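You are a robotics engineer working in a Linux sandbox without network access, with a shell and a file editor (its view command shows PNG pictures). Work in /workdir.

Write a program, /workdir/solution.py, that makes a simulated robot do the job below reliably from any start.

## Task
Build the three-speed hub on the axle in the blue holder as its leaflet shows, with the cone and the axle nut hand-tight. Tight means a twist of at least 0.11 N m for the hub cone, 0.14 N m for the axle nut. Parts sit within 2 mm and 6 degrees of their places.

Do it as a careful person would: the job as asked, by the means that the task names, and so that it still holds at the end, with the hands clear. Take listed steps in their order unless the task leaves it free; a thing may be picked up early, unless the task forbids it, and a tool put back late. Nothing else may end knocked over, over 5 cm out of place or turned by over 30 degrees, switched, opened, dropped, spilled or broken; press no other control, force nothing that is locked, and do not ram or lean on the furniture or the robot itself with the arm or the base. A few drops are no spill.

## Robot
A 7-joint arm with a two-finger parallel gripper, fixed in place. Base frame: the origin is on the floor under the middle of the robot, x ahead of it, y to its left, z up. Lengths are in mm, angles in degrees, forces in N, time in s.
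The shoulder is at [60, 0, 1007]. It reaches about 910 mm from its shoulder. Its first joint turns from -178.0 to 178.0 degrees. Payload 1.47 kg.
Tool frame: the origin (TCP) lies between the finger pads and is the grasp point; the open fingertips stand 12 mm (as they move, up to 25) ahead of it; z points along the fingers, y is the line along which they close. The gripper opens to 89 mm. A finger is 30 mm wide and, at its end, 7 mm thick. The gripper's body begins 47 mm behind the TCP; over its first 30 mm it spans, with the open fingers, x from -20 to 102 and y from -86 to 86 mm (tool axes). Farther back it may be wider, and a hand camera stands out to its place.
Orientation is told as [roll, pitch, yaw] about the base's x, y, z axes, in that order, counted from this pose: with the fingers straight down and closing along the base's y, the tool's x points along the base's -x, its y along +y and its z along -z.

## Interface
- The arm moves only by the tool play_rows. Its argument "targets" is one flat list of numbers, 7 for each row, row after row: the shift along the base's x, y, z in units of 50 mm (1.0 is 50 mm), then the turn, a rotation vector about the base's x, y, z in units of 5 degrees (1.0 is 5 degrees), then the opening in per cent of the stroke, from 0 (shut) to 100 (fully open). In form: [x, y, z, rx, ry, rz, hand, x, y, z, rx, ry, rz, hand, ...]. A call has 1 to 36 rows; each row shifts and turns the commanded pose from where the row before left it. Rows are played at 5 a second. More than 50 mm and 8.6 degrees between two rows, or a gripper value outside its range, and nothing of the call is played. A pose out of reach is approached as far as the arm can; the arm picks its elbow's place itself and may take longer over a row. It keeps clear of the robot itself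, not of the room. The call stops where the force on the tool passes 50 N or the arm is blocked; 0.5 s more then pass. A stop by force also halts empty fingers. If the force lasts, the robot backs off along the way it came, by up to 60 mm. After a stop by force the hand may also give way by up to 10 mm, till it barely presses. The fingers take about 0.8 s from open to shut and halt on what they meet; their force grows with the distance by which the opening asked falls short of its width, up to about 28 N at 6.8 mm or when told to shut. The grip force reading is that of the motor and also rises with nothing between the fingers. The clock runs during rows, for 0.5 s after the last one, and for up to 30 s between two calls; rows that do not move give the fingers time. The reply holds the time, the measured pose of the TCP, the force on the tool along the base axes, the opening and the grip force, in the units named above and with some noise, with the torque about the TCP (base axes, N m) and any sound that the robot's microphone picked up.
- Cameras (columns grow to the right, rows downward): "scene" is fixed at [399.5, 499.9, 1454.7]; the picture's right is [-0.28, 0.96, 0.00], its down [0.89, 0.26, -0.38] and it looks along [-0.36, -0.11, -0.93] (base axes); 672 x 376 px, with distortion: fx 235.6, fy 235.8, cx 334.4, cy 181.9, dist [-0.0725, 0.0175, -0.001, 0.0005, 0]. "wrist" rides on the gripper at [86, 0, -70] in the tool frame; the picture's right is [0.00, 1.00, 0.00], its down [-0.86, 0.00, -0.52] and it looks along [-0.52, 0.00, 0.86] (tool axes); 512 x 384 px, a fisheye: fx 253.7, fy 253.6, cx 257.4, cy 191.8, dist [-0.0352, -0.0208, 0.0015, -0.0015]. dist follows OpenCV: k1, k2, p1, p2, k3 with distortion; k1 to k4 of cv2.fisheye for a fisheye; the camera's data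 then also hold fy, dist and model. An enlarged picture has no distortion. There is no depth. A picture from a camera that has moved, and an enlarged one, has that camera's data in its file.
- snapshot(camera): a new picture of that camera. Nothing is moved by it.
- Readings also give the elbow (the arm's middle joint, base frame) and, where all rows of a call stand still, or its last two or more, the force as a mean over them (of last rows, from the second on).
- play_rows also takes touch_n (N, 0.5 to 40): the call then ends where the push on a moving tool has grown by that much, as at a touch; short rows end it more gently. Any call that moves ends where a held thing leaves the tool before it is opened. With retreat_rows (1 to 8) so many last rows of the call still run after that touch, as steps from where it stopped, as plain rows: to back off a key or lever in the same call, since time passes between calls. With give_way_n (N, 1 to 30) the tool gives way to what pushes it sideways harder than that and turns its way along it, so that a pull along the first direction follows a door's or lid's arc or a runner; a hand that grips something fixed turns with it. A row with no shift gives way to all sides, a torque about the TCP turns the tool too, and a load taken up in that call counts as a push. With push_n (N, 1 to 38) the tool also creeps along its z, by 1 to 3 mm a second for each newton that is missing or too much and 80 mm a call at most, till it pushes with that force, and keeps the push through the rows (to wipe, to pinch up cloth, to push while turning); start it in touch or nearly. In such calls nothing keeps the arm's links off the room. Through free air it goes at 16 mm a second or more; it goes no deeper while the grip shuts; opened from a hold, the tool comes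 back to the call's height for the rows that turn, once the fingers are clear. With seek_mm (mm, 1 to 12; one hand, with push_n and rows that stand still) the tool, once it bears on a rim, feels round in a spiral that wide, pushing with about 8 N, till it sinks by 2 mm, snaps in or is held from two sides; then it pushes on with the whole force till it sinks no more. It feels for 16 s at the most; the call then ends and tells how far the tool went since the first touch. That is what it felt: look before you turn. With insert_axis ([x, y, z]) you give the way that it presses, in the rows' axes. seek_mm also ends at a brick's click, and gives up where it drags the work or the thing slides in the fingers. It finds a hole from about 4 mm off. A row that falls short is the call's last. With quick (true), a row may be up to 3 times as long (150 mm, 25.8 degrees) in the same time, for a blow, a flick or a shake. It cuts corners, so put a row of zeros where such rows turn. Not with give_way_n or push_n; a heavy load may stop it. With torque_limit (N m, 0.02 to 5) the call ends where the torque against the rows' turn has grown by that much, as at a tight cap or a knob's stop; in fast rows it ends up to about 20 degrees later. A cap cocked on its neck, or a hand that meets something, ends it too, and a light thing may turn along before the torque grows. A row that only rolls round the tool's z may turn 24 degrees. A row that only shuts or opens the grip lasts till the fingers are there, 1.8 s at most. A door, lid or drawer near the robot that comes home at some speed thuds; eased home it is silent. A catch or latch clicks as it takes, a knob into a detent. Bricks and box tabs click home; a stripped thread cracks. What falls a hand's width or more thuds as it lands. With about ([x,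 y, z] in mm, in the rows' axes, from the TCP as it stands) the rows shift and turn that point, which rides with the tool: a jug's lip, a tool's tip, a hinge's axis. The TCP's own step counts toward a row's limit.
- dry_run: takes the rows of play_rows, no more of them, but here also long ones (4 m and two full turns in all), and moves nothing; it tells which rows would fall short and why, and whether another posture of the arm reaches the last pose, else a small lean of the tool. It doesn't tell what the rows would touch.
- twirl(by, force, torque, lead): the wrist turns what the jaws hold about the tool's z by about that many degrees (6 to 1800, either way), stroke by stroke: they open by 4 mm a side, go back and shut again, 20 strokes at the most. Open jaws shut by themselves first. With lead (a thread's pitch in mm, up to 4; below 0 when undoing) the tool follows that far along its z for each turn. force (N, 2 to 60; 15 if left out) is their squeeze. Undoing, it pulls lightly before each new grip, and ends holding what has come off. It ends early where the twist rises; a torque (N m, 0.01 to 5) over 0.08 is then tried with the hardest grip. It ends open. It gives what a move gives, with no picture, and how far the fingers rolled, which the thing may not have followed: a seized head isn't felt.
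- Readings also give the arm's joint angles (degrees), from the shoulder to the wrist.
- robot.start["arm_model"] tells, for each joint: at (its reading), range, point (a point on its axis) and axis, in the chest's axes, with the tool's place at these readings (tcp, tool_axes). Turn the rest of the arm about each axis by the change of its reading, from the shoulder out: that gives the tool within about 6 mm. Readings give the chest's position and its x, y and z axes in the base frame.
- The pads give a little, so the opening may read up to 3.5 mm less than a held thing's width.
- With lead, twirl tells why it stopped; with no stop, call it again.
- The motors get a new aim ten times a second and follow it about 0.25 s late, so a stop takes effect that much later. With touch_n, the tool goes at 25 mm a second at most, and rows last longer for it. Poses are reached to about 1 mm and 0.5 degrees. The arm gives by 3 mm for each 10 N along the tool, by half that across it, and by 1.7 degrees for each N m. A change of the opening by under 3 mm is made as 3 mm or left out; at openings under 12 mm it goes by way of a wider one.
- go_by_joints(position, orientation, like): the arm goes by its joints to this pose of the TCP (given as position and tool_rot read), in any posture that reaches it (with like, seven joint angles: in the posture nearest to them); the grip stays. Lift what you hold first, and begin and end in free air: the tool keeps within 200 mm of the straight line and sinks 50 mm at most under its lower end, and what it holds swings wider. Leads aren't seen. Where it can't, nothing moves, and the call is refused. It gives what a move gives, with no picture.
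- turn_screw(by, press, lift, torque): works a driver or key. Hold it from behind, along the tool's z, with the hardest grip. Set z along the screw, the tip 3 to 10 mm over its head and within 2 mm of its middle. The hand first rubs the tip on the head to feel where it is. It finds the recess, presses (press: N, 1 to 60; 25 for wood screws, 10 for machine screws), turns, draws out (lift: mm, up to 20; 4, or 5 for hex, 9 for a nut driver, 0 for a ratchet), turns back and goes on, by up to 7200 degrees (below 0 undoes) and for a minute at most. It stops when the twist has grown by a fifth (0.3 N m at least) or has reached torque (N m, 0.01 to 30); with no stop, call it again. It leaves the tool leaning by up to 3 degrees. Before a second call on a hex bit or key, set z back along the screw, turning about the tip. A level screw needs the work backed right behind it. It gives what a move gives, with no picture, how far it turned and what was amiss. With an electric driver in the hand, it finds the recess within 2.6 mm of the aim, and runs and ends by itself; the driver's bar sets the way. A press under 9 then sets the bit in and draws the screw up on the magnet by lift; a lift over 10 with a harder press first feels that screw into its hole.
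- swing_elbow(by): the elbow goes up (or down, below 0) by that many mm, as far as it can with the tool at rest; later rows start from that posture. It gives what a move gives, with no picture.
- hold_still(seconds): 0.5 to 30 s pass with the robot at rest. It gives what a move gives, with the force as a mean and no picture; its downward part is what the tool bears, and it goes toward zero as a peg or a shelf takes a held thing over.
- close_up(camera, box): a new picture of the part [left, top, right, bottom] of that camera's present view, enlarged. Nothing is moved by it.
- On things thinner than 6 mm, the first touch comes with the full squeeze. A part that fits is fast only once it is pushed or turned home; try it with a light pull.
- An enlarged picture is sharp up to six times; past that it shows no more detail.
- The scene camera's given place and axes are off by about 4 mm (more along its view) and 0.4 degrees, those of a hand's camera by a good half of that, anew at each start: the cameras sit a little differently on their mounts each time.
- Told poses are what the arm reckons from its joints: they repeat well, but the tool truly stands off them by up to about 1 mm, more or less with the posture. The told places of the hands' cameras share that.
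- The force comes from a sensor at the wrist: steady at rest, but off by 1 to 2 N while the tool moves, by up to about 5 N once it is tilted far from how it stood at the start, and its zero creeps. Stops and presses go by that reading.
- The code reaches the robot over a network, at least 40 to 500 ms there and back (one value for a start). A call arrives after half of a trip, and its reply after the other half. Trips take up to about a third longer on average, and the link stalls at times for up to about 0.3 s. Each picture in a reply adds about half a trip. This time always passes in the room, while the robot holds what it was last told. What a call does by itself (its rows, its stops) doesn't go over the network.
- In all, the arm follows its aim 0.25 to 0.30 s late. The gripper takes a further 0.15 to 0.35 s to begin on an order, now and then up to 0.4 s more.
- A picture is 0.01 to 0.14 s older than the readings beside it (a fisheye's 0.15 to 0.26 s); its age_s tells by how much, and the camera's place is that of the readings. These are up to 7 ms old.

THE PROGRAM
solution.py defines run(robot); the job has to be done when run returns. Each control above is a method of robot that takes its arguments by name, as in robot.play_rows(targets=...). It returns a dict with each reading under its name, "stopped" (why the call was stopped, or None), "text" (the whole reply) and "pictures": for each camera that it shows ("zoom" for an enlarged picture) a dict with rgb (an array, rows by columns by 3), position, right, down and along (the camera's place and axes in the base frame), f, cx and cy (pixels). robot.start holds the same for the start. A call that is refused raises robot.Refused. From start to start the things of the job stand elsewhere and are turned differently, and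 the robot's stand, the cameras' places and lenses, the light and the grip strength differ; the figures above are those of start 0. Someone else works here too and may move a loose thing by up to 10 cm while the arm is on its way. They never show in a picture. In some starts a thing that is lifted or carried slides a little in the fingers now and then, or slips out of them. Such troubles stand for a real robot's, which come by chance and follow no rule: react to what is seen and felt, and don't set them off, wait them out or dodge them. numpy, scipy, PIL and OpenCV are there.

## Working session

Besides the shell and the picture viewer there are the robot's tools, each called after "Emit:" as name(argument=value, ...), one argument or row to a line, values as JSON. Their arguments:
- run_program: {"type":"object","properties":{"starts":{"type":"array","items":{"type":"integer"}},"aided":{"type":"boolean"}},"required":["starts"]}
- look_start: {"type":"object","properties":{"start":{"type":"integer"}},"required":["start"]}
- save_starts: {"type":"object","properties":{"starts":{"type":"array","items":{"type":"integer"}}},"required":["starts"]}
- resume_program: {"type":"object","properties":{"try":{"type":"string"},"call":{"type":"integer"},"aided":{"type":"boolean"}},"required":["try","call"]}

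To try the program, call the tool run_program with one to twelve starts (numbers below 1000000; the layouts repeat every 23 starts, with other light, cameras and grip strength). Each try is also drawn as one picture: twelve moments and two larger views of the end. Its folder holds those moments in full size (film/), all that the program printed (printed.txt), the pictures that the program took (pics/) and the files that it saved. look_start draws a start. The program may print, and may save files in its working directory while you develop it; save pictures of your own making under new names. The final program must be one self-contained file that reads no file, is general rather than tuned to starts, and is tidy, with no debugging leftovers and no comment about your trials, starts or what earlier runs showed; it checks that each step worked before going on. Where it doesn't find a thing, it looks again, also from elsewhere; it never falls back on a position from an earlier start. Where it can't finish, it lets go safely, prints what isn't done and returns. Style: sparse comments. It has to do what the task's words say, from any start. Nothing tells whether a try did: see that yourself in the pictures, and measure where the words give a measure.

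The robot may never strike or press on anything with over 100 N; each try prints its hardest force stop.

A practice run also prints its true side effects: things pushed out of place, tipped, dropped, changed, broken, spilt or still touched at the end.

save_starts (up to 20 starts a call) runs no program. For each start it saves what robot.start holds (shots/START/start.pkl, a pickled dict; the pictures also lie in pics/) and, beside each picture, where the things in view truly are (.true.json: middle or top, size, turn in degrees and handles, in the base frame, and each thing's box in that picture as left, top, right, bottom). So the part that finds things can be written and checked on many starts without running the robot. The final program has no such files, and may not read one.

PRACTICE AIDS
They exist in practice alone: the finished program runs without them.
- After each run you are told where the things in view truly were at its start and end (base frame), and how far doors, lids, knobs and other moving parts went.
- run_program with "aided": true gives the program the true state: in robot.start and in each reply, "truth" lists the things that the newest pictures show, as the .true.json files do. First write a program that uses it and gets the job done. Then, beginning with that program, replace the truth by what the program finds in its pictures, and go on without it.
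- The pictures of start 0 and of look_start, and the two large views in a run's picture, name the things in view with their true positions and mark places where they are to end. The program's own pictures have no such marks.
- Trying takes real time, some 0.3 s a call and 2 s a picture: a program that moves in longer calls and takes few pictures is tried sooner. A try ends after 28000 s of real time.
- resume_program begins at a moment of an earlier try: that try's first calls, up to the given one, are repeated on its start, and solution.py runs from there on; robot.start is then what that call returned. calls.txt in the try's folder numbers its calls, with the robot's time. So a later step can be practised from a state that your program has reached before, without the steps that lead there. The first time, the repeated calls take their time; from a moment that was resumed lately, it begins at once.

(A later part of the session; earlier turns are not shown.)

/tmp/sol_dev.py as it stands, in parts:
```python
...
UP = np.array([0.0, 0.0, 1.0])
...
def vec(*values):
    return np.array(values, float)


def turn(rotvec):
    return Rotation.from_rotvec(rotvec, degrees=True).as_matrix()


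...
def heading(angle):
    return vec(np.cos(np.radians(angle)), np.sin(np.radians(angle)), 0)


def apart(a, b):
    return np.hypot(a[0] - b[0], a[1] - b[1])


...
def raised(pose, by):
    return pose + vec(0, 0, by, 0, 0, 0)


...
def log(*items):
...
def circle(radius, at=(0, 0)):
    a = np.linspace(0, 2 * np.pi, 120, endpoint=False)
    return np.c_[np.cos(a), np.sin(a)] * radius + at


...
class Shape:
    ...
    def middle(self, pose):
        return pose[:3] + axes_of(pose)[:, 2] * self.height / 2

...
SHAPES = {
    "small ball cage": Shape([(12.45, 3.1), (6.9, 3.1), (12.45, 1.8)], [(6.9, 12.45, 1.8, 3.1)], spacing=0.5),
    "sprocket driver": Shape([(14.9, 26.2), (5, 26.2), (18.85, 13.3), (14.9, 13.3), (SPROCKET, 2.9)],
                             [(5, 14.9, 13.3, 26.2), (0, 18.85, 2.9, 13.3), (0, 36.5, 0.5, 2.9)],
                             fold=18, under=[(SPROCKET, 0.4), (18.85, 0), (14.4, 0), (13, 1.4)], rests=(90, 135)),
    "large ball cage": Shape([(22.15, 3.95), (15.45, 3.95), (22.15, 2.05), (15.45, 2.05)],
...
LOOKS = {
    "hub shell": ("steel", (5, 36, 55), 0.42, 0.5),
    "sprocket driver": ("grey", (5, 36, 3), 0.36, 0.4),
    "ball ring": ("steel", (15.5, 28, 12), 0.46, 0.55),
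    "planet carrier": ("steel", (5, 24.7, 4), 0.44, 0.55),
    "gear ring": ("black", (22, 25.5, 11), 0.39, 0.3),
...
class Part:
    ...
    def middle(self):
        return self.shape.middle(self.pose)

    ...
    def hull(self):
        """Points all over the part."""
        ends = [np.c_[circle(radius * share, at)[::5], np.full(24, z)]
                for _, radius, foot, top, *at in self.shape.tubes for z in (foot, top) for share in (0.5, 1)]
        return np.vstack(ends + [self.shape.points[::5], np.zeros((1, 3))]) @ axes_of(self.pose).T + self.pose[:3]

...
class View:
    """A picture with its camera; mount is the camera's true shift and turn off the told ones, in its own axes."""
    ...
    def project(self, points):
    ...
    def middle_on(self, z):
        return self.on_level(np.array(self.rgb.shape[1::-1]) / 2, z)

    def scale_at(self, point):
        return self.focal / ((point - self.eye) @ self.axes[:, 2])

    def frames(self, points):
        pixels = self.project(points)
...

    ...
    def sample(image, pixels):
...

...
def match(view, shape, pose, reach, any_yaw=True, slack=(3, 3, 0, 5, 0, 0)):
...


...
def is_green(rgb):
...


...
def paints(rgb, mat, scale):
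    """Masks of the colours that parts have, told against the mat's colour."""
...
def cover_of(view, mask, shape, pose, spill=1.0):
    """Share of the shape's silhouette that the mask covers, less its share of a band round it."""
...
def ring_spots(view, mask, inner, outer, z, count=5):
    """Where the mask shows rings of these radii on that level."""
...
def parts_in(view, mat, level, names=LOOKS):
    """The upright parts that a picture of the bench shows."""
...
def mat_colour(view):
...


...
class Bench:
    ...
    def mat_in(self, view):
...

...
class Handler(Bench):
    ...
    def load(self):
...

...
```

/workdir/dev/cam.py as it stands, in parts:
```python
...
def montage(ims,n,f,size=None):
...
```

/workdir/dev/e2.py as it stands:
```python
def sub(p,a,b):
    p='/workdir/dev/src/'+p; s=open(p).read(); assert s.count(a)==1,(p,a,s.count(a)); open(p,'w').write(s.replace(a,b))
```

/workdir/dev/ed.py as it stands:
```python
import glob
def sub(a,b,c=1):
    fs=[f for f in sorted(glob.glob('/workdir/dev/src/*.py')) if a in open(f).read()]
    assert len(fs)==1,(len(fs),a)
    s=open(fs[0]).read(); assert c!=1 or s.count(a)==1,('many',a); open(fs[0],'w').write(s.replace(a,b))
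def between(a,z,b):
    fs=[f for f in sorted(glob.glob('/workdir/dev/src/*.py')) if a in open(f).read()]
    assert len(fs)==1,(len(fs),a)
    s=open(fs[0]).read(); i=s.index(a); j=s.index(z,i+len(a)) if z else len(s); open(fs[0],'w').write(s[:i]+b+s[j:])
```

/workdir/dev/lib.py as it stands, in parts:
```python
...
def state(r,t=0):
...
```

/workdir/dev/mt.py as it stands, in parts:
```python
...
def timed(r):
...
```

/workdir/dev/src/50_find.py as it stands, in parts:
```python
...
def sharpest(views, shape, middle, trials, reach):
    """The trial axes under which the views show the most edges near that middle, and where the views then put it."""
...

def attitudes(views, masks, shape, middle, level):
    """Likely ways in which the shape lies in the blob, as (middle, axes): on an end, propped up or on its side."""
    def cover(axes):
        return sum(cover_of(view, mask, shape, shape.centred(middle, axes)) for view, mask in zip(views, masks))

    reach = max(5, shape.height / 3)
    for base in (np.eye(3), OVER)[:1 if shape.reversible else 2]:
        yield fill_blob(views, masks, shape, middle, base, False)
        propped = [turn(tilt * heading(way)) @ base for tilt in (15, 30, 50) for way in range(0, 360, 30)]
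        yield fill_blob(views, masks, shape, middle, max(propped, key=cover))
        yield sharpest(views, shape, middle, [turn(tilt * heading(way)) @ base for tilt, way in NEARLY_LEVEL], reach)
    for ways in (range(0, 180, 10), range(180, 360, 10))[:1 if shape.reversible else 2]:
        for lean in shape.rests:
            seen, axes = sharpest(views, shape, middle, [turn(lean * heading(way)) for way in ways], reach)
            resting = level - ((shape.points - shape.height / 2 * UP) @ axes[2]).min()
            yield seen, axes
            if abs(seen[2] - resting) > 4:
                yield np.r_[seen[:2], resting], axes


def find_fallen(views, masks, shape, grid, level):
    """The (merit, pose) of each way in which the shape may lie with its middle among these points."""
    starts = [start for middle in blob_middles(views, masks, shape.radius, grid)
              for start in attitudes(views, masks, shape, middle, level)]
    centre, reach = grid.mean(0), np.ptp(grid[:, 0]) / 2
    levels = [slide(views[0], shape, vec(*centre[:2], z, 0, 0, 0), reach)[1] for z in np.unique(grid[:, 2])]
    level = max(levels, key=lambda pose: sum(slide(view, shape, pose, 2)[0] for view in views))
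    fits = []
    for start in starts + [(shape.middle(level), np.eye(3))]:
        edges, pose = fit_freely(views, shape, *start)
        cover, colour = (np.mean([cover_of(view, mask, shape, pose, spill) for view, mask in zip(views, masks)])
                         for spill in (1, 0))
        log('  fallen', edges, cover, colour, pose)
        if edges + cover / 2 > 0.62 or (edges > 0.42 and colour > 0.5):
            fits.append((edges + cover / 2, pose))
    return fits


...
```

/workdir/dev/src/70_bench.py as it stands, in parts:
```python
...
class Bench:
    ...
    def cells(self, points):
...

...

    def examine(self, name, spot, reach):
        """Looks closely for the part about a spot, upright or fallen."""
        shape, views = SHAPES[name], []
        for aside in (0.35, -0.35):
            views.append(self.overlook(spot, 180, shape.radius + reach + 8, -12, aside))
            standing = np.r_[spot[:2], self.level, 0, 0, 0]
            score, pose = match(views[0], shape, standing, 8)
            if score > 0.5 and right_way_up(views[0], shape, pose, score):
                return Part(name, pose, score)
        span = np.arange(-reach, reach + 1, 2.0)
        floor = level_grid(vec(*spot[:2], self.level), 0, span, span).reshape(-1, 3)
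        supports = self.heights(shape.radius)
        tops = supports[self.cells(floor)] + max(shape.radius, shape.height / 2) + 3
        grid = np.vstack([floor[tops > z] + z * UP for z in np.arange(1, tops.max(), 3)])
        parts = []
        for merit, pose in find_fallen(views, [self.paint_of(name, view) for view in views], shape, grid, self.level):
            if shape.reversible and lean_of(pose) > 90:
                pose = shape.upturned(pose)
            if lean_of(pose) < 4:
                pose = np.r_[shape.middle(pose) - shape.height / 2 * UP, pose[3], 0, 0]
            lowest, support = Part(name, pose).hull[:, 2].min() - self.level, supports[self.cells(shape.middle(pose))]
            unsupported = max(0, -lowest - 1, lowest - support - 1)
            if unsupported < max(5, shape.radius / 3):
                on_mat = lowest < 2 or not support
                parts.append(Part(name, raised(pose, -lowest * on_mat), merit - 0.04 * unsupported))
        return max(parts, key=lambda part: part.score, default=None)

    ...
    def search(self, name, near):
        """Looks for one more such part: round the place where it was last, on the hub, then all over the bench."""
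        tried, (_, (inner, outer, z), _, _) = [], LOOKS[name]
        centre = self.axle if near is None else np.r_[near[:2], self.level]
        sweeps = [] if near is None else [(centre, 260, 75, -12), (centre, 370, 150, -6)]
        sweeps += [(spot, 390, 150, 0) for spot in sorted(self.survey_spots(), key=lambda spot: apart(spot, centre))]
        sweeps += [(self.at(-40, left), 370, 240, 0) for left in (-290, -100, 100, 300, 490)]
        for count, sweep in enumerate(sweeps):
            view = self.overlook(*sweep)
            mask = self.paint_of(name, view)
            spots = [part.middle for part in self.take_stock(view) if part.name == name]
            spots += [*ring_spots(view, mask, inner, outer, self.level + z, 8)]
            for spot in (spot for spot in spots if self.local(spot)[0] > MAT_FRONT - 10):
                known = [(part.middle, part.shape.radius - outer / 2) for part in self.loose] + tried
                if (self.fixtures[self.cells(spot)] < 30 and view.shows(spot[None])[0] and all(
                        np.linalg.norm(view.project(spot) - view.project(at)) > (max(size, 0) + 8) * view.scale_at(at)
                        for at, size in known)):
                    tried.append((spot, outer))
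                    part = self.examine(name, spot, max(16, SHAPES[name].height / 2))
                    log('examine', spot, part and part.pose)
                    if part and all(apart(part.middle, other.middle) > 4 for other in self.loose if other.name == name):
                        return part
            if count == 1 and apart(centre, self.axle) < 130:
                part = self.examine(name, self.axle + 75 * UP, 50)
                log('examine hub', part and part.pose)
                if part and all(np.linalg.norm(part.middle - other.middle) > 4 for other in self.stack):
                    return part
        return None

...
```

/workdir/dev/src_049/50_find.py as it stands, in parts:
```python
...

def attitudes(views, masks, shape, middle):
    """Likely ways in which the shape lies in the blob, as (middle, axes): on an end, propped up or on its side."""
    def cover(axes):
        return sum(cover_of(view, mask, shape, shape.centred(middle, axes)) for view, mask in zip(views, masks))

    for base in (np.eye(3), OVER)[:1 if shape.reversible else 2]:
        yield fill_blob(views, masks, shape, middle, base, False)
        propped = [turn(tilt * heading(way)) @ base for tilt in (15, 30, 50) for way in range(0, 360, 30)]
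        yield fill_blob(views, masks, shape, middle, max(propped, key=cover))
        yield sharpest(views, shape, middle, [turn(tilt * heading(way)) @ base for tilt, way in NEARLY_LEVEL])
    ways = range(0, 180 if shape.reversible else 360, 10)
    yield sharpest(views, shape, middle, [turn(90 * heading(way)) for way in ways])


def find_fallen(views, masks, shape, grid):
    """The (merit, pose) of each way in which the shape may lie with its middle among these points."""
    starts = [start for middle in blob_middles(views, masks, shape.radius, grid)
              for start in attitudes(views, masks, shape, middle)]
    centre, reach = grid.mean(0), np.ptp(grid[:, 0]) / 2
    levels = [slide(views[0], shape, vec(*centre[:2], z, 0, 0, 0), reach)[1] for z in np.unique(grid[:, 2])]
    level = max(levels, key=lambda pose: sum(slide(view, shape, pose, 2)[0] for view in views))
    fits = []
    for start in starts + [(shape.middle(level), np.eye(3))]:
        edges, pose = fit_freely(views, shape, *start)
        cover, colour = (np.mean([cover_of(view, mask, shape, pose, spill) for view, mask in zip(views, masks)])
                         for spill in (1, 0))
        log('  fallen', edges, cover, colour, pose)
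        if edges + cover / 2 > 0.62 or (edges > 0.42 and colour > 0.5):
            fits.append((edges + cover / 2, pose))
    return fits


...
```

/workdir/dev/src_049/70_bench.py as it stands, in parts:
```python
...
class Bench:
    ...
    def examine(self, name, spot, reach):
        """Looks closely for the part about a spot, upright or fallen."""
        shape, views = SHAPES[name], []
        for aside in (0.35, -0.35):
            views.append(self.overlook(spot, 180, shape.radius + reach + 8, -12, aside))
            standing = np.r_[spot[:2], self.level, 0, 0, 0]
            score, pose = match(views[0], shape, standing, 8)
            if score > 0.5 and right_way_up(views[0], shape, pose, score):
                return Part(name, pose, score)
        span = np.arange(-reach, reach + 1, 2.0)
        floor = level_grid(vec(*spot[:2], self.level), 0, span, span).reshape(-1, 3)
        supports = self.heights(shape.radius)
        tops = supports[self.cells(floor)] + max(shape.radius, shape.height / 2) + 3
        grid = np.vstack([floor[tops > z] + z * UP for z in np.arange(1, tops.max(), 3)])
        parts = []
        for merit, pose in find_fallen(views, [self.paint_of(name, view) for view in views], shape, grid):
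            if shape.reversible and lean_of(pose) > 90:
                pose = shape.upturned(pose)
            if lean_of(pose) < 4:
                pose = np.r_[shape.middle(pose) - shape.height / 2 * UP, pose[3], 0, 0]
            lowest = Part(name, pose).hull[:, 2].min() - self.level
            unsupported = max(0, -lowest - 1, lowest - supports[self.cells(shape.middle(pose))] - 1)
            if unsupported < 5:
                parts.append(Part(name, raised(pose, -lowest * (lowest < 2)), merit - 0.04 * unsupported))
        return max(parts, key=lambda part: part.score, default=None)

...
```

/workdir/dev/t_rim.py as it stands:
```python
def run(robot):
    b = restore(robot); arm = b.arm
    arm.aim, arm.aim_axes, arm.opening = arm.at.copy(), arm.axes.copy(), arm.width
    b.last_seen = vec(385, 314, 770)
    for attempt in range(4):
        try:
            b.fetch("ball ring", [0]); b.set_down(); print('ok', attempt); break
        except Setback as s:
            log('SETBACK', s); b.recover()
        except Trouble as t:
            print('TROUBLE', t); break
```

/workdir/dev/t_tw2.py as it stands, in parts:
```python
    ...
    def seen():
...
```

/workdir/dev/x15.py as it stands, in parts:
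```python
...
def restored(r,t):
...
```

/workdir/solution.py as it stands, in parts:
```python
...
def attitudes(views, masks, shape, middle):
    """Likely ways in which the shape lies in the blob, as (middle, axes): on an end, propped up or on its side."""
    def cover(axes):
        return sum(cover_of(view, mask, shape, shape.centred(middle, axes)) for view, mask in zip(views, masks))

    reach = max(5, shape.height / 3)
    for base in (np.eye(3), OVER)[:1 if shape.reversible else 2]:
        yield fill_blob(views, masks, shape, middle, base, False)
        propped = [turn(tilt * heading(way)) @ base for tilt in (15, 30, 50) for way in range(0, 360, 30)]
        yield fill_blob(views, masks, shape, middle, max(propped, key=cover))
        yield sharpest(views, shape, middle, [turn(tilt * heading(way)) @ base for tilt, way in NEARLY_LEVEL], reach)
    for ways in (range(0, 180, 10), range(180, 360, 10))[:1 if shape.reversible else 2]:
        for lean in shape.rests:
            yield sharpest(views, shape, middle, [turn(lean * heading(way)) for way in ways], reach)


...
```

View /tmp/a.png

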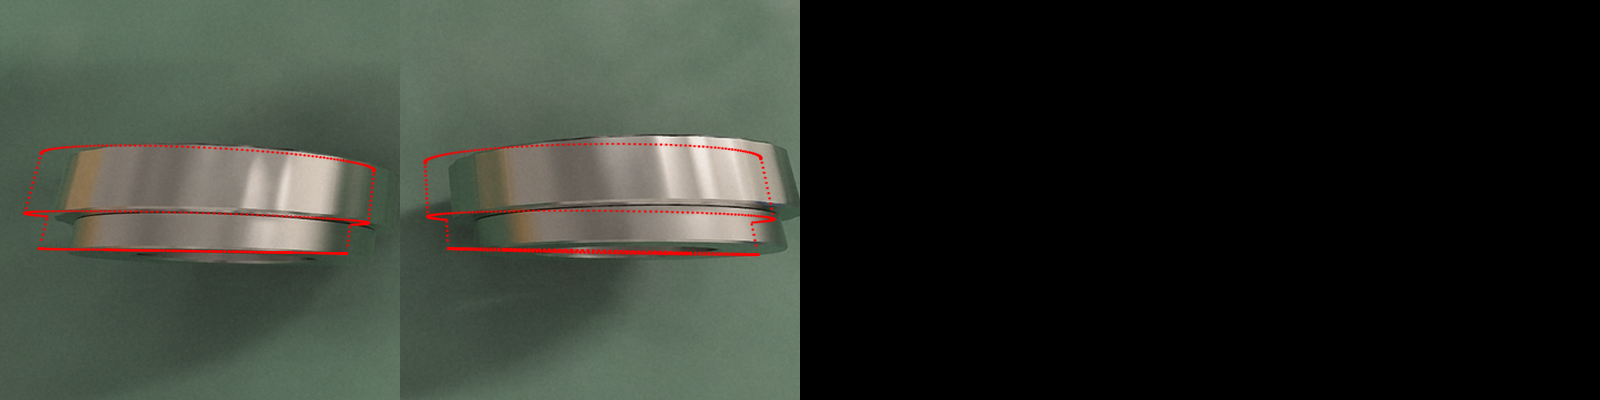

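```bash
cd /workdir/dev; python3 - <<'E'
from e2 import sub
sub('50_find.py','''            seen, axes = sharpest(views, shape, middle, [turn(lean * heading(way)) for way in ways], reach)
            resting = level - ((shape.points - shape.height / 2 * UP) @ axes[2]).min()
            yield seen, axes
            if abs(seen[2] - resting) > 4:
                yield np.r_[seen[:2], resting], axes
''','''            yield sharpest(views, shape, middle, [turn(lean * heading(way)) for way in ways], reach)
''')
sub('50_find.py','def attitudes(views, masks, shape, middle, level):','def attitudes(views, masks, shape, middle):')
sub('50_find.py','def find_fallen(views, masks, shape, grid, level):','def find_fallen(views, masks, shape, grid):')
sub('50_find.py','attitudes(views, masks, shape, middle, level)]','attitudes(views, masks, shape, middle)]')
sub('70_bench.py','for view in views], shape, grid, self.level):','for view in views], shape, grid):')
sub('70_bench.py','''            lowest, support = Part(name, pose).hull[:, 2].min() - self.level, supports[self.cells(shape.middle(pose))]
            unsupported = max(0, -lowest - 1, lowest - support - 1)
            if unsupported < max(5, shape.radius / 3):
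                on_mat = lowest < 2 or not support
                parts.append(Part(name, raised(pose, -lowest * on_mat), merit - 0.04 * unsupported))
''','''            lowest = Part(name, pose).hull[:, 2].min() - self.level
            unsupported = max(0, -lowest - 1, lowest - supports[self.cells(shape.middle(pose))] - 1)
            if unsupported < 5:
                parts.append(Part(name, raised(pose, -lowest * (lowest < 2)), merit - 0.04 * unsupported))
''')
sub('70_bench.py','def examine(self, name, spot, reach):','def examine(self, name, spot, reach, slant=-12):')
sub('70_bench.py','shape.radius + reach + 8, -12, aside))','shape.radius + reach + 8, slant, aside))')
sub('70_bench.py','''                    part = self.examine(name, spot, max(16, SHAPES[name].height / 2))
''','''                    part = self.examine(name, spot, reach)
                    if not part and near is not None and count < 2:
                        part = self.examine(name, spot, reach, -39)
''')
sub('70_bench.py','''        tried, (_, (inner, outer, z), _, _) = [], LOOKS[name]
''','''        tried, reach, (inner, outer, z) = [], max(16, SHAPES[name].height / 2), LOOKS[name][1]
''')
E
python3 resume.py 054_start96 113 t_rim.py
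```

```text
054_start96 ['44', '112.9', 's', 'play_rows'] 112.9
```

Emit:
resume_program(
  try="054_start96",
  call=66,
)

```text
start 96: the program ran to its end; ended at 369 s after 65 calls; force stops 0; side effects: none; picture: runs/056_start96/film.png
truly, at the start (base frame, mm): small ball cage middle [45.0, 554.0, 761.0], turned -46.0 degrees; sprocket driver middle [239.0, 766.0, 753.0], turned 48.0 degrees; large ball cage middle [113.0, 720.0, 743.0], turned 104.0 degrees; ball ring middle [384.0, 352.0, 747.0], turned -158.0 degrees; clutch sleeve middle [323.0, 270.0, 745.0], turned -44.0 degrees; sliding clutch middle [231.0, 550.0, 744.0], turned -9.0 degrees; planet carrier middle [207.0, 654.0, 751.0], turned 53.0 degrees; sun gear middle [97.0, 655.0, 744.0], turned 72.0 degrees; planet gear middle [429.0, 525.0, 744.0], turned -112.0 degrees; planet gear middle [513.0, 209.0, 744.0], turned 151.0 degrees; planet gear middle [269.0, 583.0, 744.0], turned 78.0 degrees; gear ring middle [300.0, 420.0, 746.0], turned -175.0 degrees; carrier cover middle [682.0, 415.0, 745.0], turned -73.0 degrees; thrust washer middle [109.0, 488.0, 760.0], turned -46.0 degrees; hub shell middle [480.0, 429.0, 774.0], turned -85.0 degrees; small ball cage middle [77.0, 521.0, 761.0], turned -46.0 degrees
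truly, at the end (base frame, mm): small ball cage middle [45.0, 554.0, 761.0], turned -46.0 degrees; sprocket driver middle [239.0, 766.0, 753.0], turned 48.0 degrees; large ball cage middle [113.0, 720.0, 743.0], turned 104.0 degrees; sliding clutch middle [231.0, 550.0, 744.0], turned -9.0 degrees; planet carrier middle [207.0, 654.0, 751.0], turned 53.0 degrees; sun gear middle [97.0, 655.0, 744.0], turned 72.0 degrees; planet gear middle [429.0, 525.0, 744.0], turned -112.0 degrees; planet gear middle [269.0, 583.0, 744.0], turned 78.0 degrees; thrust washer middle [109.0, 488.0, 760.0], turned -46.0 degrees; hub shell middle [480.0, 429.0, 774.0], turned -85.0 degrees; small ball cage middle [77.0, 521.0, 761.0], turned -46.0 degrees; lock washer middle [141.0, 455.0, 760.0], turned -46.0 degrees; pedal dust cap middle [-25.0, 704.0, 756.0], turned -45.0 degrees; race cup middle [25.0, 781.0, 745.0], turned -45.0 degrees; spindle nut middle [-78.0, 757.0, 743.0], turned -45.0 degrees; rod nut middle [-21.0, 827.0, 744.0], turned -45.0 degrees
TROUBLE the ball ring was not found
```

```bash
cd /workdir/dev; cp solution_049.py ../solution.py; head -22 ../runs/056_start96/log.txt | cut -c1-150; python3 mm.py 3 450 056_start96:165:200; sed -n 1,215p src/30_vision.py; sed -n 20,98p src/10_shape.py
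```

```text
  fallen 0.05 -0.01 0.17 [386.73 318.63 767.47 0.32 13.57 -2.57]
  fallen 0.19 0.29 0.54 [382.48 327.26 774.88 2.76 57.69 -60.90]
  fallen 0.05 -0.01 0.16 [385.62 318.09 766.81 -0.36 9.85 4.03]
  fallen 0.03 0.17 0.32 [396.99 324.35 774.24 -88.85 -117.10 114.72]
  fallen 0.32 0.66 0.72 [384.94 311.47 777.01 -107.15 -63.52 70.04]
  fallen 0.05 0.01 0.19 [384.79 318.66 771.53 -62.83 137.70 -84.39]
  fallen 0.21 0.60 0.67 [376.68 320.48 782.95 3.57 -65.69 69.21]
  fallen -0.01 0.44 0.61 [387.79 325.11 775.24 3.46 59.88 -62.90]
  fallen 0.04 -0.09 0.16 [382.41 313.40 743.59 0.14 -4.94 2.81]
  fallen 0.11 0.08 0.31 [388.41 318.79 760.89 -0.30 -10.88 -9.08]
  fallen 0.07 0.08 0.31 [382.96 318.07 754.99 3.10 14.02 16.94]
  fallen 0.07 0.04 0.29 [384.77 319.20 756.06 0.46 12.90 15.83]
  fallen 0.11 0.20 0.34 [387.25 324.35 781.70 45.99 154.42 65.37]
  fallen 0.10 0.26 0.39 [390.43 314.80 780.06 53.84 -149.67 -76.55]
  fallen 0.09 0.30 0.40 [383.97 324.14 784.61 161.16 26.20 158.18]
  fallen 0.33 0.44 0.46 [382.28 315.05 769.96 -6.79 -62.75 66.23]
  fallen 0.20 0.33 0.44 [390.06 322.38 769.37 3.19 63.28 -67.62]
  fallen 0.04 0.19 0.33 [356.74 285.96 765.14 0.43 -11.65 4.09]
  fallen 0.07 0.13 0.43 [357.18 289.31 743.32 14.42 47.10 -23.91]
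  fallen 0.07 0.09 0.33 [373.94 306.40 749.43 0.76 -0.02 3.29]
  fallen 0.01 0.05 0.29 [355.12 285.82 773.92 152.14 38.77 157.38]
  fallen 0.03 0.17 0.41 [368.13 299.52 767.18 18.38 -129.51 -22.02]
# ---- Pictures ----

class View:
    """A picture with its camera; mount is the camera's true shift and turn off the told ones, in its own axes."""

    def __init__(self, picture, mount=np.zeros(6)):
        self.picture = picture
        self.rgb = np.asarray(picture["rgb"])
        self.focal = picture["f"]
        self.centre = vec(picture["cx"], picture["cy"])
        told = np.array([picture["right"], picture["down"], picture["along"]], float).T
        self.told_axes = Rotation.from_matrix(told).as_matrix()
        self.screens = []
        self.fields = {}
        self.remount(mount)

    def remount(self, mount):
        self.eye = np.array(self.picture["position"], float) + self.told_axes @ mount[:3]
        self.axes = self.told_axes @ turn(mount[3:])

    def project(self, points):
        local = (points - self.eye) @ self.axes
        flat, depth = local[..., :2], local[..., 2:]
        k = self.picture.get("dist")
        if k is None:
            return self.centre + self.focal * flat / np.maximum(depth, 1e-3)
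        side = np.linalg.norm(flat, axis=-1, keepdims=True) + 1e-9
        angle = np.arctan2(side, depth)
        r = angle if self.picture["model"] == "fisheye" else np.tan(np.minimum(angle, 1.3))
        r = np.where(angle < 1.2, r * (1 + k[0] * r ** 2 + k[1] * r ** 4), 9)
        return self.centre + self.focal * flat / side * r

    def on_level(self, pixel, z):
        ray = self.axes @ vec(*((pixel - self.centre) / self.focal), 1)
        return self.eye + ray * (z - self.eye[2]) / ray[2]

    def middle_on(self, z):
        return self.on_level(np.array(self.rgb.shape[1::-1]) / 2, z)

    def scale_at(self, point):
        return self.focal / ((point - self.eye) @ self.axes[:, 2])

    def frames(self, points):
        pixels = self.project(points)
        return ((pixels > 3) & (pixels < np.array(self.rgb.shape[1::-1]) - 4)).all(-1)

    def shows(self, points):
        seen = self.frames(points)
        for screen in self.screens:
            seen &= ~screen(points, self.eye)
        return seen

    @staticmethod
    def sample(image, pixels):
        grid = np.asarray(pixels, np.float32)
        grid = grid if grid.ndim == 3 else grid[None]
        values = cv2.remap(image, grid, None, cv2.INTER_LINEAR, borderMode=cv2.BORDER_REPLICATE)
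        return values if np.ndim(pixels) == 3 else values[0]

    @cached_property
    def tones(self):
        smooth = cv2.GaussianBlur(self.rgb.astype(np.float32), (0, 0), 0.7)
        return np.log(smooth + 20)

    def field(self, shrink):
        """Edge directions as doubled angles, of length near 1 on any clear edge."""
        if shrink not in self.fields:
            image = cv2.GaussianBlur(self.tones, (0, 0), 0.5 * shrink)[::shrink, ::shrink]
            gx, gy = cv2.Scharr(image, -1, 1, 0) / 32, cv2.Scharr(image, -1, 0, 1) / 32
            xx, yy, xy = (gx * gx).mean(2), (gy * gy).mean(2), (gx * gy).mean(2)
            power = xx + yy
            floor = 0.012 ** 2 + 3 * np.median(power) + 0.35 * cv2.GaussianBlur(power, (0, 0), 1.5)
            self.fields[shrink] = np.dstack([xx - yy, 2 * xy]) / (power + floor)[..., None]
        return self.fields[shrink]

    def outline(self, shape, pose):
        """The shape's edges in this picture: own-frame points, pixels and normals."""
        axes = axes_of(pose)
        points, tangents = shape.edges((self.eye - pose[:3]) @ axes)
        world = points @ axes.T + pose[:3]
        seen = self.shows(world)
        pixels = self.project(world[seen])
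        way = self.project(world[seen] + 0.1 * tangents[seen] @ axes.T) - pixels
        way /= np.linalg.norm(way, axis=1)[:, None] + 1e-9
        return points[seen], pixels, way[:, ::-1] * (1, -1)

    def shrink_at(self, point):
        return max(1, int(round(self.scale_at(point) / 3.5)))

    def agreement(self, shape, pose):
        """Share of the shape's edges that the picture shows."""
        _, pixels, normals = self.outline(shape, pose)
        if len(pixels) < 20:
            return 0.0
        shrink = self.shrink_at(pose[:3])
        return float((self.sample(self.field(shrink), pixels / shrink) * doubled(normals)).sum(1).mean())

    def nearest_edges(self, pixels, normals, reach):
        """Distance along each normal to the best edge near by, and how clear that edge is."""
        steps = np.arange(-np.ceil(reach) - 1.5, np.ceil(reach) + 2, 0.5)
        lines = pixels[:, None] + steps[:, None] * normals[:, None]
        side = normals[:, None, ::-1] * (1, -1)
        profile = sum(self.sample(self.tones, lines + k * side) for k in (-1, 0, 1)) / 3
        slope = np.sqrt(((profile[:, 4:] - profile[:, :-4]) ** 2).mean(2)) / 2
        before, here, after, steps = slope[:, :-2], slope[:, 1:-1], slope[:, 2:], steps[3:-3]
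        merit = np.sqrt(here) * ((here >= before) & (here > after)) * np.exp(-(steps / reach) ** 2)
        row, best = np.arange(len(pixels)), merit.argmax(1)
        before, here, after = before[row, best], here[row, best], after[row, best]
        fine = np.clip(0.25 * (after - before) / np.maximum(2 * here - before - after, 1e-6), -0.25, 0.25)
        return steps[best] + fine, (merit[row, best] > 0) * here ** 2 / (here ** 2 + 0.025 ** 2)


def doubled(normals):
    return np.c_[normals[:, 0] ** 2 - normals[:, 1] ** 2, 2 * normals[:, 0] * normals[:, 1]].astype(np.float32)


def slide(view, shape, pose, reach):
    """Slides the shape over its level, up to reach; gives the best agreement and pose."""
    _, pixels, normals = view.outline(shape, pose)
    if len(pixels) < 20:
        return 0.0, pose
    middle = pose[:3] + axes_of(pose)[:, 2] * shape.points[:, 2].mean()
    shrink = view.shrink_at(middle)
    span = int(np.ceil(reach * view.scale_at(middle) / shrink))
    field = np.pad(view.field(shrink).transpose(2, 0, 1), ((0, 0), (span, span + 1), (span, span + 1)))
    size = 2 * span + 1
    total = np.zeros((size, size), np.float32)
    for (u, v), (a, b) in zip(np.rint(pixels / shrink).astype(int).tolist(), doubled(normals).tolist()):
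        total += a * field[0, v:v + size, u:u + size] + b * field[1, v:v + size, u:u + size]
    v, u = np.unravel_index(total.argmax(), total.shape)
    moved = pose.copy()
    moved[:3] += view.on_level(view.project(middle) + shrink * vec(u - span, v - span), middle[2]) - middle
    return float(total[v, u]) / len(pixels), moved


def adjust(sightings, start, slack, place, reaches=(0.7, 0.5, 0.35, 0.25, 0.25)):
    """Fits numbers to the edges of (view, shape) pairs. place(numbers) gives the pose for each pair;
    slack is how far each number is likely to be off its start."""
    slack = np.array(slack, float)
    numbers, free = np.array(start, float), np.flatnonzero(slack)
    for reach in reaches:
        marks, gaps, weights = [], [], []
        for (view, shape), pose in zip(sightings, place(numbers)):
            points, pixels, normals = view.outline(shape, pose)
            scale = view.scale_at(pose[:3])
            marks.append((view, points, normals / scale))
            if len(points):
                width = max(reach * scale, 1.2)
                gap, weight = view.nearest_edges(pixels, normals, 1.5 * width)
                gaps.append(gap / scale)
                weights.append(weight / (1 + (1.5 * gap / width) ** 2) ** 2)
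        if not gaps:
            break

        def across(trial):
            return np.concatenate([(view.project(points @ axes_of(pose).T + pose[:3]) * normals).sum(1)
                                   for (view, points, normals), pose in zip(marks, place(trial))])

        base = across(numbers)
        slopes = np.array([(across(numbers + 0.01 * np.eye(len(numbers))[i]) - base) / 0.01 for i in free])
        weighted = slopes * np.concatenate(weights) / 0.25 ** 2
        firm = slack[free] ** -2.0
        numbers[free] += np.linalg.solve(weighted @ slopes.T + np.diag(firm),
                                         weighted @ np.concatenate(gaps) + firm * (start - numbers)[free])
    place(numbers)
    return numbers


def refine(views, shape, pose, slack=(3, 3, 0, 5, 0, 0)):
    slack = np.array(slack) * (1, 1, 1, shape.fold > 0, 1, 1)
    pose = adjust([(view, shape) for view in views], pose, slack, lambda numbers: [numbers] * len(views))
    return np.mean([view.agreement(shape, pose) for view in views]), pose


def yaw_trials(shape, pose):
    if not shape.fold:
        return [pose]
    count = int(np.clip(2 * np.pi * shape.radius / shape.fold / 0.6, 5, 24))
    return [pose + vec(0, 0, 0, 360 / shape.fold * k / count, 0, 0) for k in range(count)]


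def best_of(results):
    return max(results, key=lambda result: result[0])


def match(view, shape, pose, reach, any_yaw=True, slack=(3, 3, 0, 5, 0, 0)):
    trials = yaw_trials(shape, pose) if any_yaw else [pose]
    return refine([view], shape, best_of(slide(view, shape, trial, reach) for trial in trials)[1], slack)


def right_way_up(view, shape, pose, score):
    return shape.reversible or match(view, shape, shape.upturned(pose), 6)[0] < score - 0.1


def solve_mount(views, shape, poses, level):
    """The camera mount under which all views agree on one pose of the shape on that level; gives both."""
    marks = shape.points[::10]
    seen = [view.project(marks @ axes_of(pose).T + pose[:3]) for view, pose in zip(views, poses)]
    start = np.r_[np.mean(poses, 0)[:2], level, poses[0][3], np.zeros(8)]
    slack = vec(20, 20, 0.01, 10, 0.1, 0.1, 2.5, 2.5, 2.5, 0.3, 0.3, 0.3)

    def place(numbers):
        for view in views:
            view.remount(numbers[6:])
        return [numbers[:6]] * len(views)

    def misfit(numbers):
        world = marks @ axes_of(place(numbers)[0]).T + numbers[:3]
        return np.concatenate([(view.project(world) - pixels).ravel() / 3 for view, pixels in zip(views, seen)]
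                              + [(numbers - start) / slack])

    numbers = adjust([(view, shape) for view in views], least_squares(misfit, start).x, slack, place)
    return numbers[6:], numbers[:6]



class Shape:
    """Edge model: rims are (radius or outline, z); tubes (bore, radius, foot, top[, x, y]) give sides and hide.
    Rims in under show only from below; a shape without them is the same either way up.
    Tipped over, it comes to lie at one of the leans in rests."""

    def __init__(self, rims, tubes, fold=0, spacing=0.8, under=(), rests=(90,)):
        self.fold = fold
        self.rests = rests
        self.reversible = not under
        self.spacing = spacing
        self.tubes = np.array([(*tube, 0, 0)[:6] for tube in tubes], float)
        points, tangents = [], []
        for outline, z in [*rims, *under]:
            ring = circle(outline) if np.isscalar(outline) else outline
            steps = np.roll(ring, -1, 0) - ring
            lengths = np.linalg.norm(steps, axis=1)
            ends = np.cumsum(lengths)
            count = int(ends[-1] / spacing)
            along = (np.arange(count) + 0.5) * ends[-1] / count
            i = np.searchsorted(ends, along)
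            way = steps[i] / lengths[i, None]
            points.append(np.c_[ring[i] + way * (along - ends[i] + lengths[i])[:, None], np.full(count, z)])
            tangents.append(np.c_[way, np.zeros(count)])
        self.points, self.tangents = np.vstack(points), np.vstack(tangents)
        self.under = np.arange(len(self.points)) >= sum(map(len, points[:len(rims)]))
        self.radius = np.hypot(*self.points[:, :2].T).max()
        self.height = self.points[:, 2].max()

    def hides(self, points, eye):
        """Which of the points the shape hides from the eye, all in its own frame."""
        rays = eye - points
        rays /= np.linalg.norm(rays, axis=1)[:, None]
        rise = np.where(np.abs(rays[:, 2]) < 1e-6, 1e-6, rays[:, 2])
        flat = (rays[:, :2] ** 2).sum(1) + 1e-12
        hidden = np.zeros(len(points), bool)
        for bore, radius, foot, top, x, y in self.tubes:
            off = points[:, :2] - (x, y)
            middle = -(off * rays[:, :2]).sum(1) / flat
            miss = (off ** 2).sum(1) - flat * middle ** 2
            outer = np.sqrt(np.maximum((radius - 0.1) ** 2 - miss, 0) / flat)
            inner = np.sqrt(np.maximum((bore + 0.1) ** 2 - miss, 0) / flat)
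            levels = (np.array([[foot + 0.1], [top - 0.1]]) - points[:, 2]) / rise
            first, last = np.maximum(levels.min(0), 0), levels.max(0)
            for enter, leave in ((middle - outer, middle - inner), (middle + inner, middle + outer)):
                hidden |= np.minimum(leave, last) > np.maximum(enter, first) + 0.02
        return hidden

    def middle(self, pose):
        return pose[:3] + axes_of(pose)[:, 2] * self.height / 2

    def centred(self, middle, axes):
        return pose_from(middle - axes[:, 2] * self.height / 2, axes)

    def upturned(self, pose):
        return self.centred(self.middle(pose), axes_of(pose) @ OVER)

    def edges(self, eye):
        """Points and tangents of the edges that the eye sees."""
        if self.reversible and eye[2] < self.height / 2:
            points, tangents = self.edges(eye @ OVER + self.height * UP)
            return points @ OVER + self.height * UP, tangents @ OVER
        facing = ~self.under | (eye[2] < self.points[:, 2])
        points, tangents = [self.points[facing]], [self.tangents[facing]]
        for _, radius, foot, top, x, y in self.tubes:
            to_eye = eye[:2] - (x, y)
            distance = np.linalg.norm(to_eye)
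            heights = np.arange(foot + 0.8, top - 0.6, self.spacing * max(1, abs(eye[2] - top) / distance))
            if distance < radius + 15 or not len(heights):
                continue
            for side in (-1, 1):
                at = vec(x, y, 0) + radius * heading(bearing(to_eye) + side * np.degrees(np.arccos(radius / distance)))
                points.append(at + heights[:, None] * UP)
                tangents.append(np.tile(UP, (len(heights), 1)))
        points, tangents = np.vstack(points), np.vstack(tangents)
        seen = ~self.hides(points, eye)
        return points[seen], tangents[seen]
```

View /tmp/a.png

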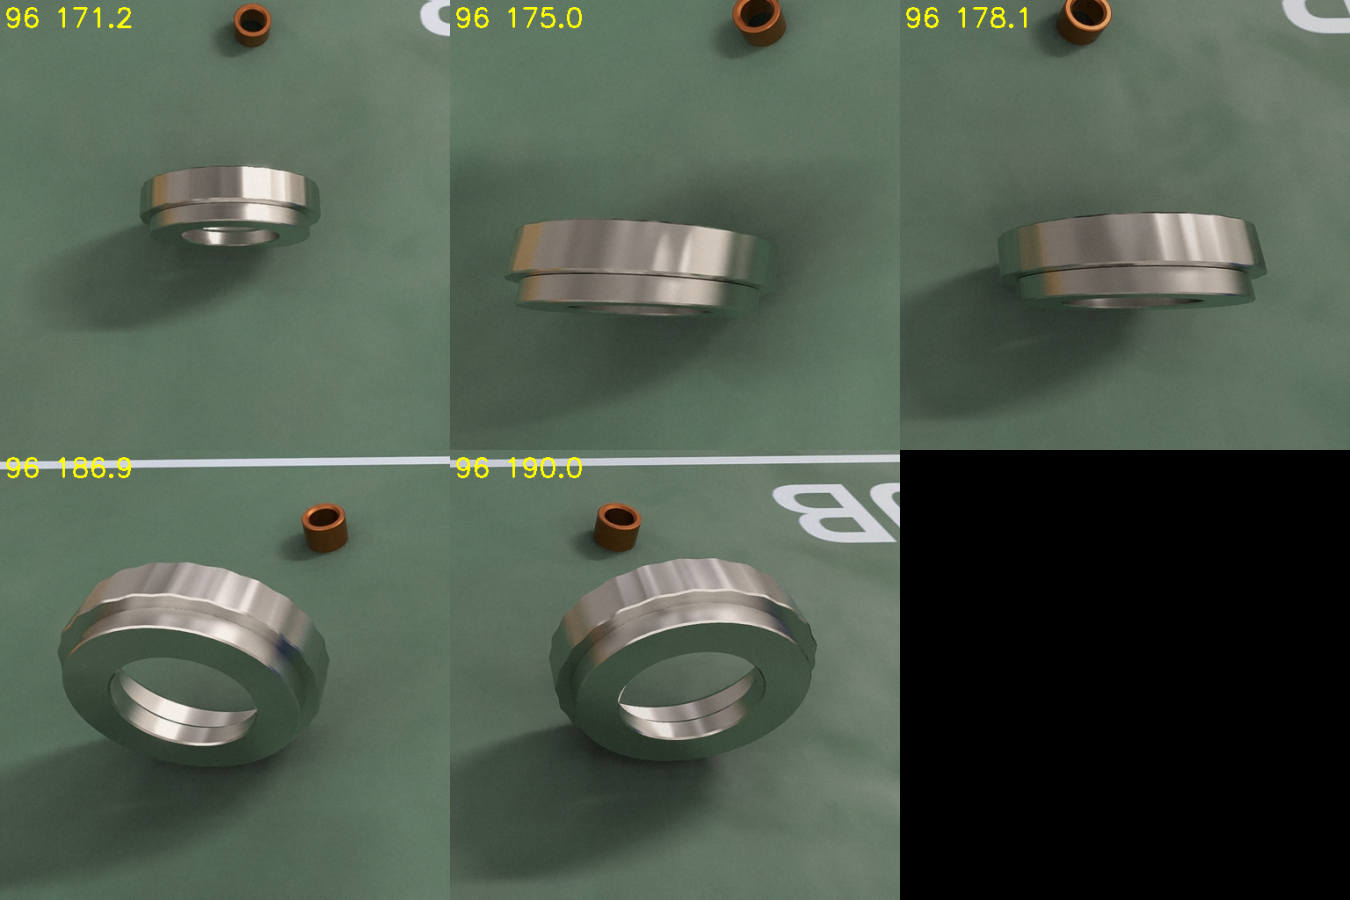

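```bash
cd /workdir/dev; python3 - <<'E'
import glob,re
n=0
for f in sorted(glob.glob('/workdir/runs/0[3-5]*/log.txt')):
    name=None; fits=[]
    for l in open(f):
        m=re.match(r'STEP (?:\d+ )?([a-z ]+?) (\d|t=)',l)
        if m: name=m[1]
        if l.startswith('  fallen'):
            try: fits.append([float(x) for x in l.split()[1:4]])
            except: pass
        elif l.startswith('examine'):
            if 'None' in l and name in (None,'ball ring','hub shell','sprocket driver','gear ring'):
                n+=len(fits)
                hit=[x for x in fits if x[0]>0.24 and x[1]>0.3]
                if hit: print(f.split('/')[-2],name,l.strip()[:40],hit)
            fits=[]
print(n)
E
```

```text
050_start98 hub shell examine [591.77 22.07 795.50] None [[0.25, 0.71, 0.74]]
054_start96 ball ring examine [372.60 306.23 752.70] None [[0.33, 0.65, 0.71], [0.26, 0.62, 0.63]]
054_start98 None examine [358.08 356.61 761.05] None [[0.7, 0.71, 0.91], [0.71, 0.71, 0.91], [0.7, 0.71, 0.92], [0.54, 0.7, 0.89]]
055_start96 None examine [75.79 428.03 752.70] None [[0.27, 0.32, 0.94]]
056_start96 None examine [371.57 307.50 752.70] None [[0.32, 0.66, 0.72], [0.33, 0.44, 0.46]]
1351
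```

```bash
cd /workdir/dev; python3 - <<'E'
from e2 import sub
sub('50_find.py','''        if edges + cover / 2 > 0.62 or (edges > 0.42 and colour > 0.5):
''','''        mirrors_mat = shape.radius > 24 and edges > 0.29 and cover > 0.36
        if edges + cover / 2 > 0.62 or (edges > 0.42 and colour > 0.5) or mirrors_mat:
''')
E
sed -n '1,/^STEP/p' ../runs/054_start98/log.txt | grep -v '^cal' | awk '!/fallen/ || $2>0.4' | cut -c1-130
```

```text
holder 0.76 [538.28 184.34 740.82 179.90 0.00 0.00]
mount [-0.04 -1.96 -0.19 0.11 0.10 -0.13] [540.16 184.82 740.50 0.03 -0.07 0.01] [0.74 0.75 0.72 0.74 0.74]
examine hub None
  fallen 0.70 0.71 0.91 [358.52 357.01 759.52 0.00 1.43 -0.50]
  fallen 0.71 0.71 0.91 [358.50 357.05 759.64 0.61 -0.18 0.78]
  fallen 0.70 0.71 0.92 [358.53 357.00 759.51 0.00 1.44 -0.53]
  fallen 0.54 0.70 0.89 [358.40 357.95 761.44 -0.00 2.00 0.58]
examine [358.08 356.61 761.05] None
loose ball ring 1.30 [539.49 314.12 740.50 0.00 0.00 0.00]
loose sprocket driver 1.29 [494.64 493.11 740.50 11.88 0.00 0.00]
loose carrier cover 1.29 [408.63 102.05 740.50 18.25 0.00 0.00]
loose lock washer 1.28 [352.01 264.80 759.50 0.00 0.00 0.00]
loose hub shell 1.22 [576.95 -72.29 740.50 0.00 0.00 0.00]
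loose thrust washer 1.21 [355.33 310.85 759.50 0.00 0.00 0.00]
loose hub cone 1.19 [401.05 32.79 740.50 0.00 0.00 0.00]
loose planet carrier 1.19 [385.43 478.52 740.50 93.79 0.00 0.00]
loose clutch sleeve 1.11 [482.94 53.23 740.50 0.00 0.00 0.00]
loose gear ring 1.10 [467.27 -28.88 740.50 0.00 0.00 0.00]
loose axle nut 1.08 [337.63 -54.75 740.50 2.53 0.00 0.00]
loose sliding clutch 1.03 [636.22 465.39 740.50 86.96 0.00 0.00]
loose large ball cage 0.96 [386.15 192.26 740.50 0.00 0.00 0.00]
loose planet gear 0.86 [459.49 218.64 740.50 22.27 0.00 0.00]
loose planet gear 0.84 [465.27 120.47 740.50 18.85 0.00 0.00]
loose small ball cage 0.81 [361.89 402.37 759.50 0.00 0.00 0.00]
loose planet gear 0.76 [331.93 102.97 740.50 4.44 0.00 0.00]
loose sun gear 0.70 [620.47 269.54 740.50 18.58 0.00 0.00]
STEP ball ring 39.99 t=172.8
```

```bash
cd /workdir/dev; cat > x28.py <<'E'
from x18 import *
r='054_start98'; m=state(r)[1]['mount']; b=restored(r,172.8); P=vec(358.5,357,759.5); name='small ball cage'; shape=SHAPES[name]; ims=[]
for t,f in timed(r):
    if t>173: break
    v=View(load(f),m)
    if not v.frames(P[None])[0]: continue
    mat=b.mat_in(v); M=paints(v.rgb,mat,v.scale_at(v.middle_on(b.level)))
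    e,pose=match(v,shape,np.r_[P,0,0,0],3); c=cover_of(v,M['balls'],shape,pose)
    spots=ring_spots(v,M['balls'],7,12.5,b.level+3); d=[round(float(np.linalg.norm(v.project(s)-v.project(P+3*UP))/v.scale_at(P)),1) for s in spots]
    found=[p.pose[:3].round() for p in parts_in(v,mat,b.level) if apart(p.pose,P)<20]
    print(t,round(e,2),round(c,2),d,found)
    u,w=v.project(P).astype(int); h=int(30*v.scale_at(P)); sl=np.s_[max(0,w-h):w+h,max(0,u-h):u+h]
    if len(ims)<12: ims+=[cv2.resize(v.rgb[sl],(250,250)),cv2.resize(np.dstack([M['gold'],M['balls'],M['steel']]).astype(np.uint8)[sl]*255,(250,250))]
montage(ims,6,'/tmp/a.png',250)
E
python3 x28.py
```

```text
44.9 0.43 0.5 [47.7, 0.6] [array([357., 356., 740.])]
104.0 0.44 0.54 [47.5, 0.6] [array([358., 357., 760.])]
108.8 0.72 0.7 [0.6, 46.7] [array([359., 357., 760.])]
111.1 0.7 0.72 [0.2, 54.5] [array([358., 357., 760.])]
146.5 0.74 0.09 [] []
155.1 0.7 0.0 [] []
164.2 0.62 0.0 [] []
```

View /tmp/a.png

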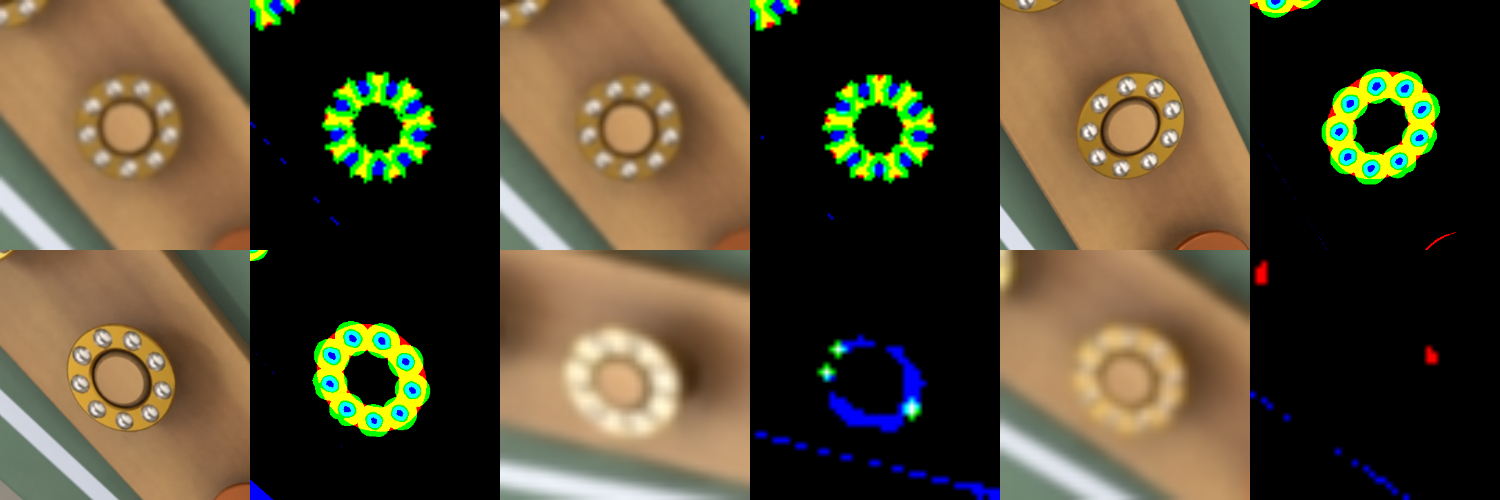

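```bash
cd /workdir/dev; cat > x29.py <<'E'
from x18 import *
def one(d):
    r=os.path.basename(d)
    try: m=state(r)[1]['mount']
    except Exception: return None
    P=[];
    for l in open(d+'/log.txt'):
        if l.startswith('loose') and ('washer' in l or 'small' in l): P.append(np.array(re.findall(r'\[(.*?)\]',l)[0].split(),float)[:3])
        if l.startswith('STEP'): break
    if len(P)<3: return None
    top=max(p[2] for p in P); out=[]; RB=[]
    for t,f in timed(r)[6:14]:
        v=View(load(f),m)
        if is_green(v.rgb).mean()<.15: continue
        mat=mat_colour(v); M=None
        for p in P:
            ring=np.r_[p[:2],top+2]+np.c_[circle(16.5),np.zeros(120)]
            if not v.frames(ring).all(): continue
            if M is None:
                M=paints(v.rgb,mat,1); ratio=np.log((cv2.GaussianBlur(v.rgb.astype(np.float32),(0,0),.8)+2)/np.float32(mat+2))
            px=v.project(ring); out.append(v.sample(np.float32(M['wood']),px).mean()); q=v.sample(ratio,px); RB.append(np.c_[q[:,0]-q[:,1],q[:,2]-q[:,1]])
    if not out: return None
    RB=np.vstack(RB)
    return min(out),r,len(P),sum(p[2]<top-5 for p in P),np.percentile(RB[:,0],[5,50,95]).round(2),np.percentile(RB[:,1],[5,50,95]).round(2),np.percentile(RB[:,1]/RB[:,0],[5,50,95]).round(2)
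if __name__=='__main__':
    import multiprocessing as mp
    R=sorted(x for x in mp.Pool(os.cpu_count()).map(one,sorted(glob.glob('/workdir/runs/0[3-5]*')),1) if x)
    print(len(R))
    for x in R[:14]+R[len(R)//2:len(R)//2+2]: print(round(float(x[0]),2),*x[1:])
    for k in (4,5,6): A=np.array([x[k] for x in R]); print(A.min(0),A.max(0))
E
timeout 500 python3 x29.py
```

```text
81
0.92 048_start85 4 0 [0.45 0.51 0.55] [-0.28 -0.21 -0.13] [-0.55 -0.44 -0.28]
0.96 032_start39 4 0 [0.43 0.49 0.53] [-0.29 -0.22 -0.14] [-0.6  -0.46 -0.32]
0.96 046_start65 4 0 [0.42 0.46 0.52] [-0.25 -0.21 -0.11] [-0.54 -0.43 -0.24]
1.0 046_start60 4 0 [0.43 0.46 0.52] [-0.28 -0.21 -0.14] [-0.61 -0.45 -0.3 ]
1.0 044_start46 4 0 [0.44 0.49 0.53] [-0.27 -0.21 -0.13] [-0.55 -0.43 -0.28]
1.0 044_start48 4 0 [0.45 0.48 0.52] [-0.26 -0.21 -0.15] [-0.53 -0.44 -0.32]
1.0 032_start30 4 0 [0.42 0.48 0.52] [-0.27 -0.21 -0.11] [-0.56 -0.45 -0.25]
1.0 032_start36 4 0 [0.44 0.47 0.52] [-0.26 -0.22 -0.15] [-0.56 -0.45 -0.33]
1.0 033_start23 4 0 [0.43 0.48 0.53] [-0.26 -0.21 -0.14] [-0.53 -0.44 -0.29]
1.0 033_start27 4 0 [0.42 0.45 0.51] [-0.26 -0.22 -0.15] [-0.56 -0.47 -0.34]
1.0 033_start31 4 0 [0.44 0.48 0.52] [-0.26 -0.22 -0.14] [-0.54 -0.44 -0.29]
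1.0 033_start32 4 0 [0.43 0.47 0.51] [-0.26 -0.21 -0.14] [-0.57 -0.44 -0.3 ]
1.0 033_start33 4 0 [0.41 0.45 0.5 ] [-0.26 -0.21 -0.13] [-0.57 -0.45 -0.3 ]
1.0 033_start34 4 0 [0.44 0.49 0.53] [-0.25 -0.22 -0.18] [-0.54 -0.44 -0.35]
1.0 044_start50 4 0 [0.44 0.48 0.52] [-0.25 -0.21 -0.16] [-0.53 -0.45 -0.34]
1.0 044_start51 4 0 [0.43 0.47 0.52] [-0.25 -0.21 -0.14] [-0.54 -0.43 -0.29]
[0.41 0.45 0.5 ] [0.47 0.51 0.55]
[-0.29 -0.23 -0.18] [-0.24 -0.2  -0.11]
[-0.64 -0.47 -0.36] [-0.51 -0.41 -0.24]
```

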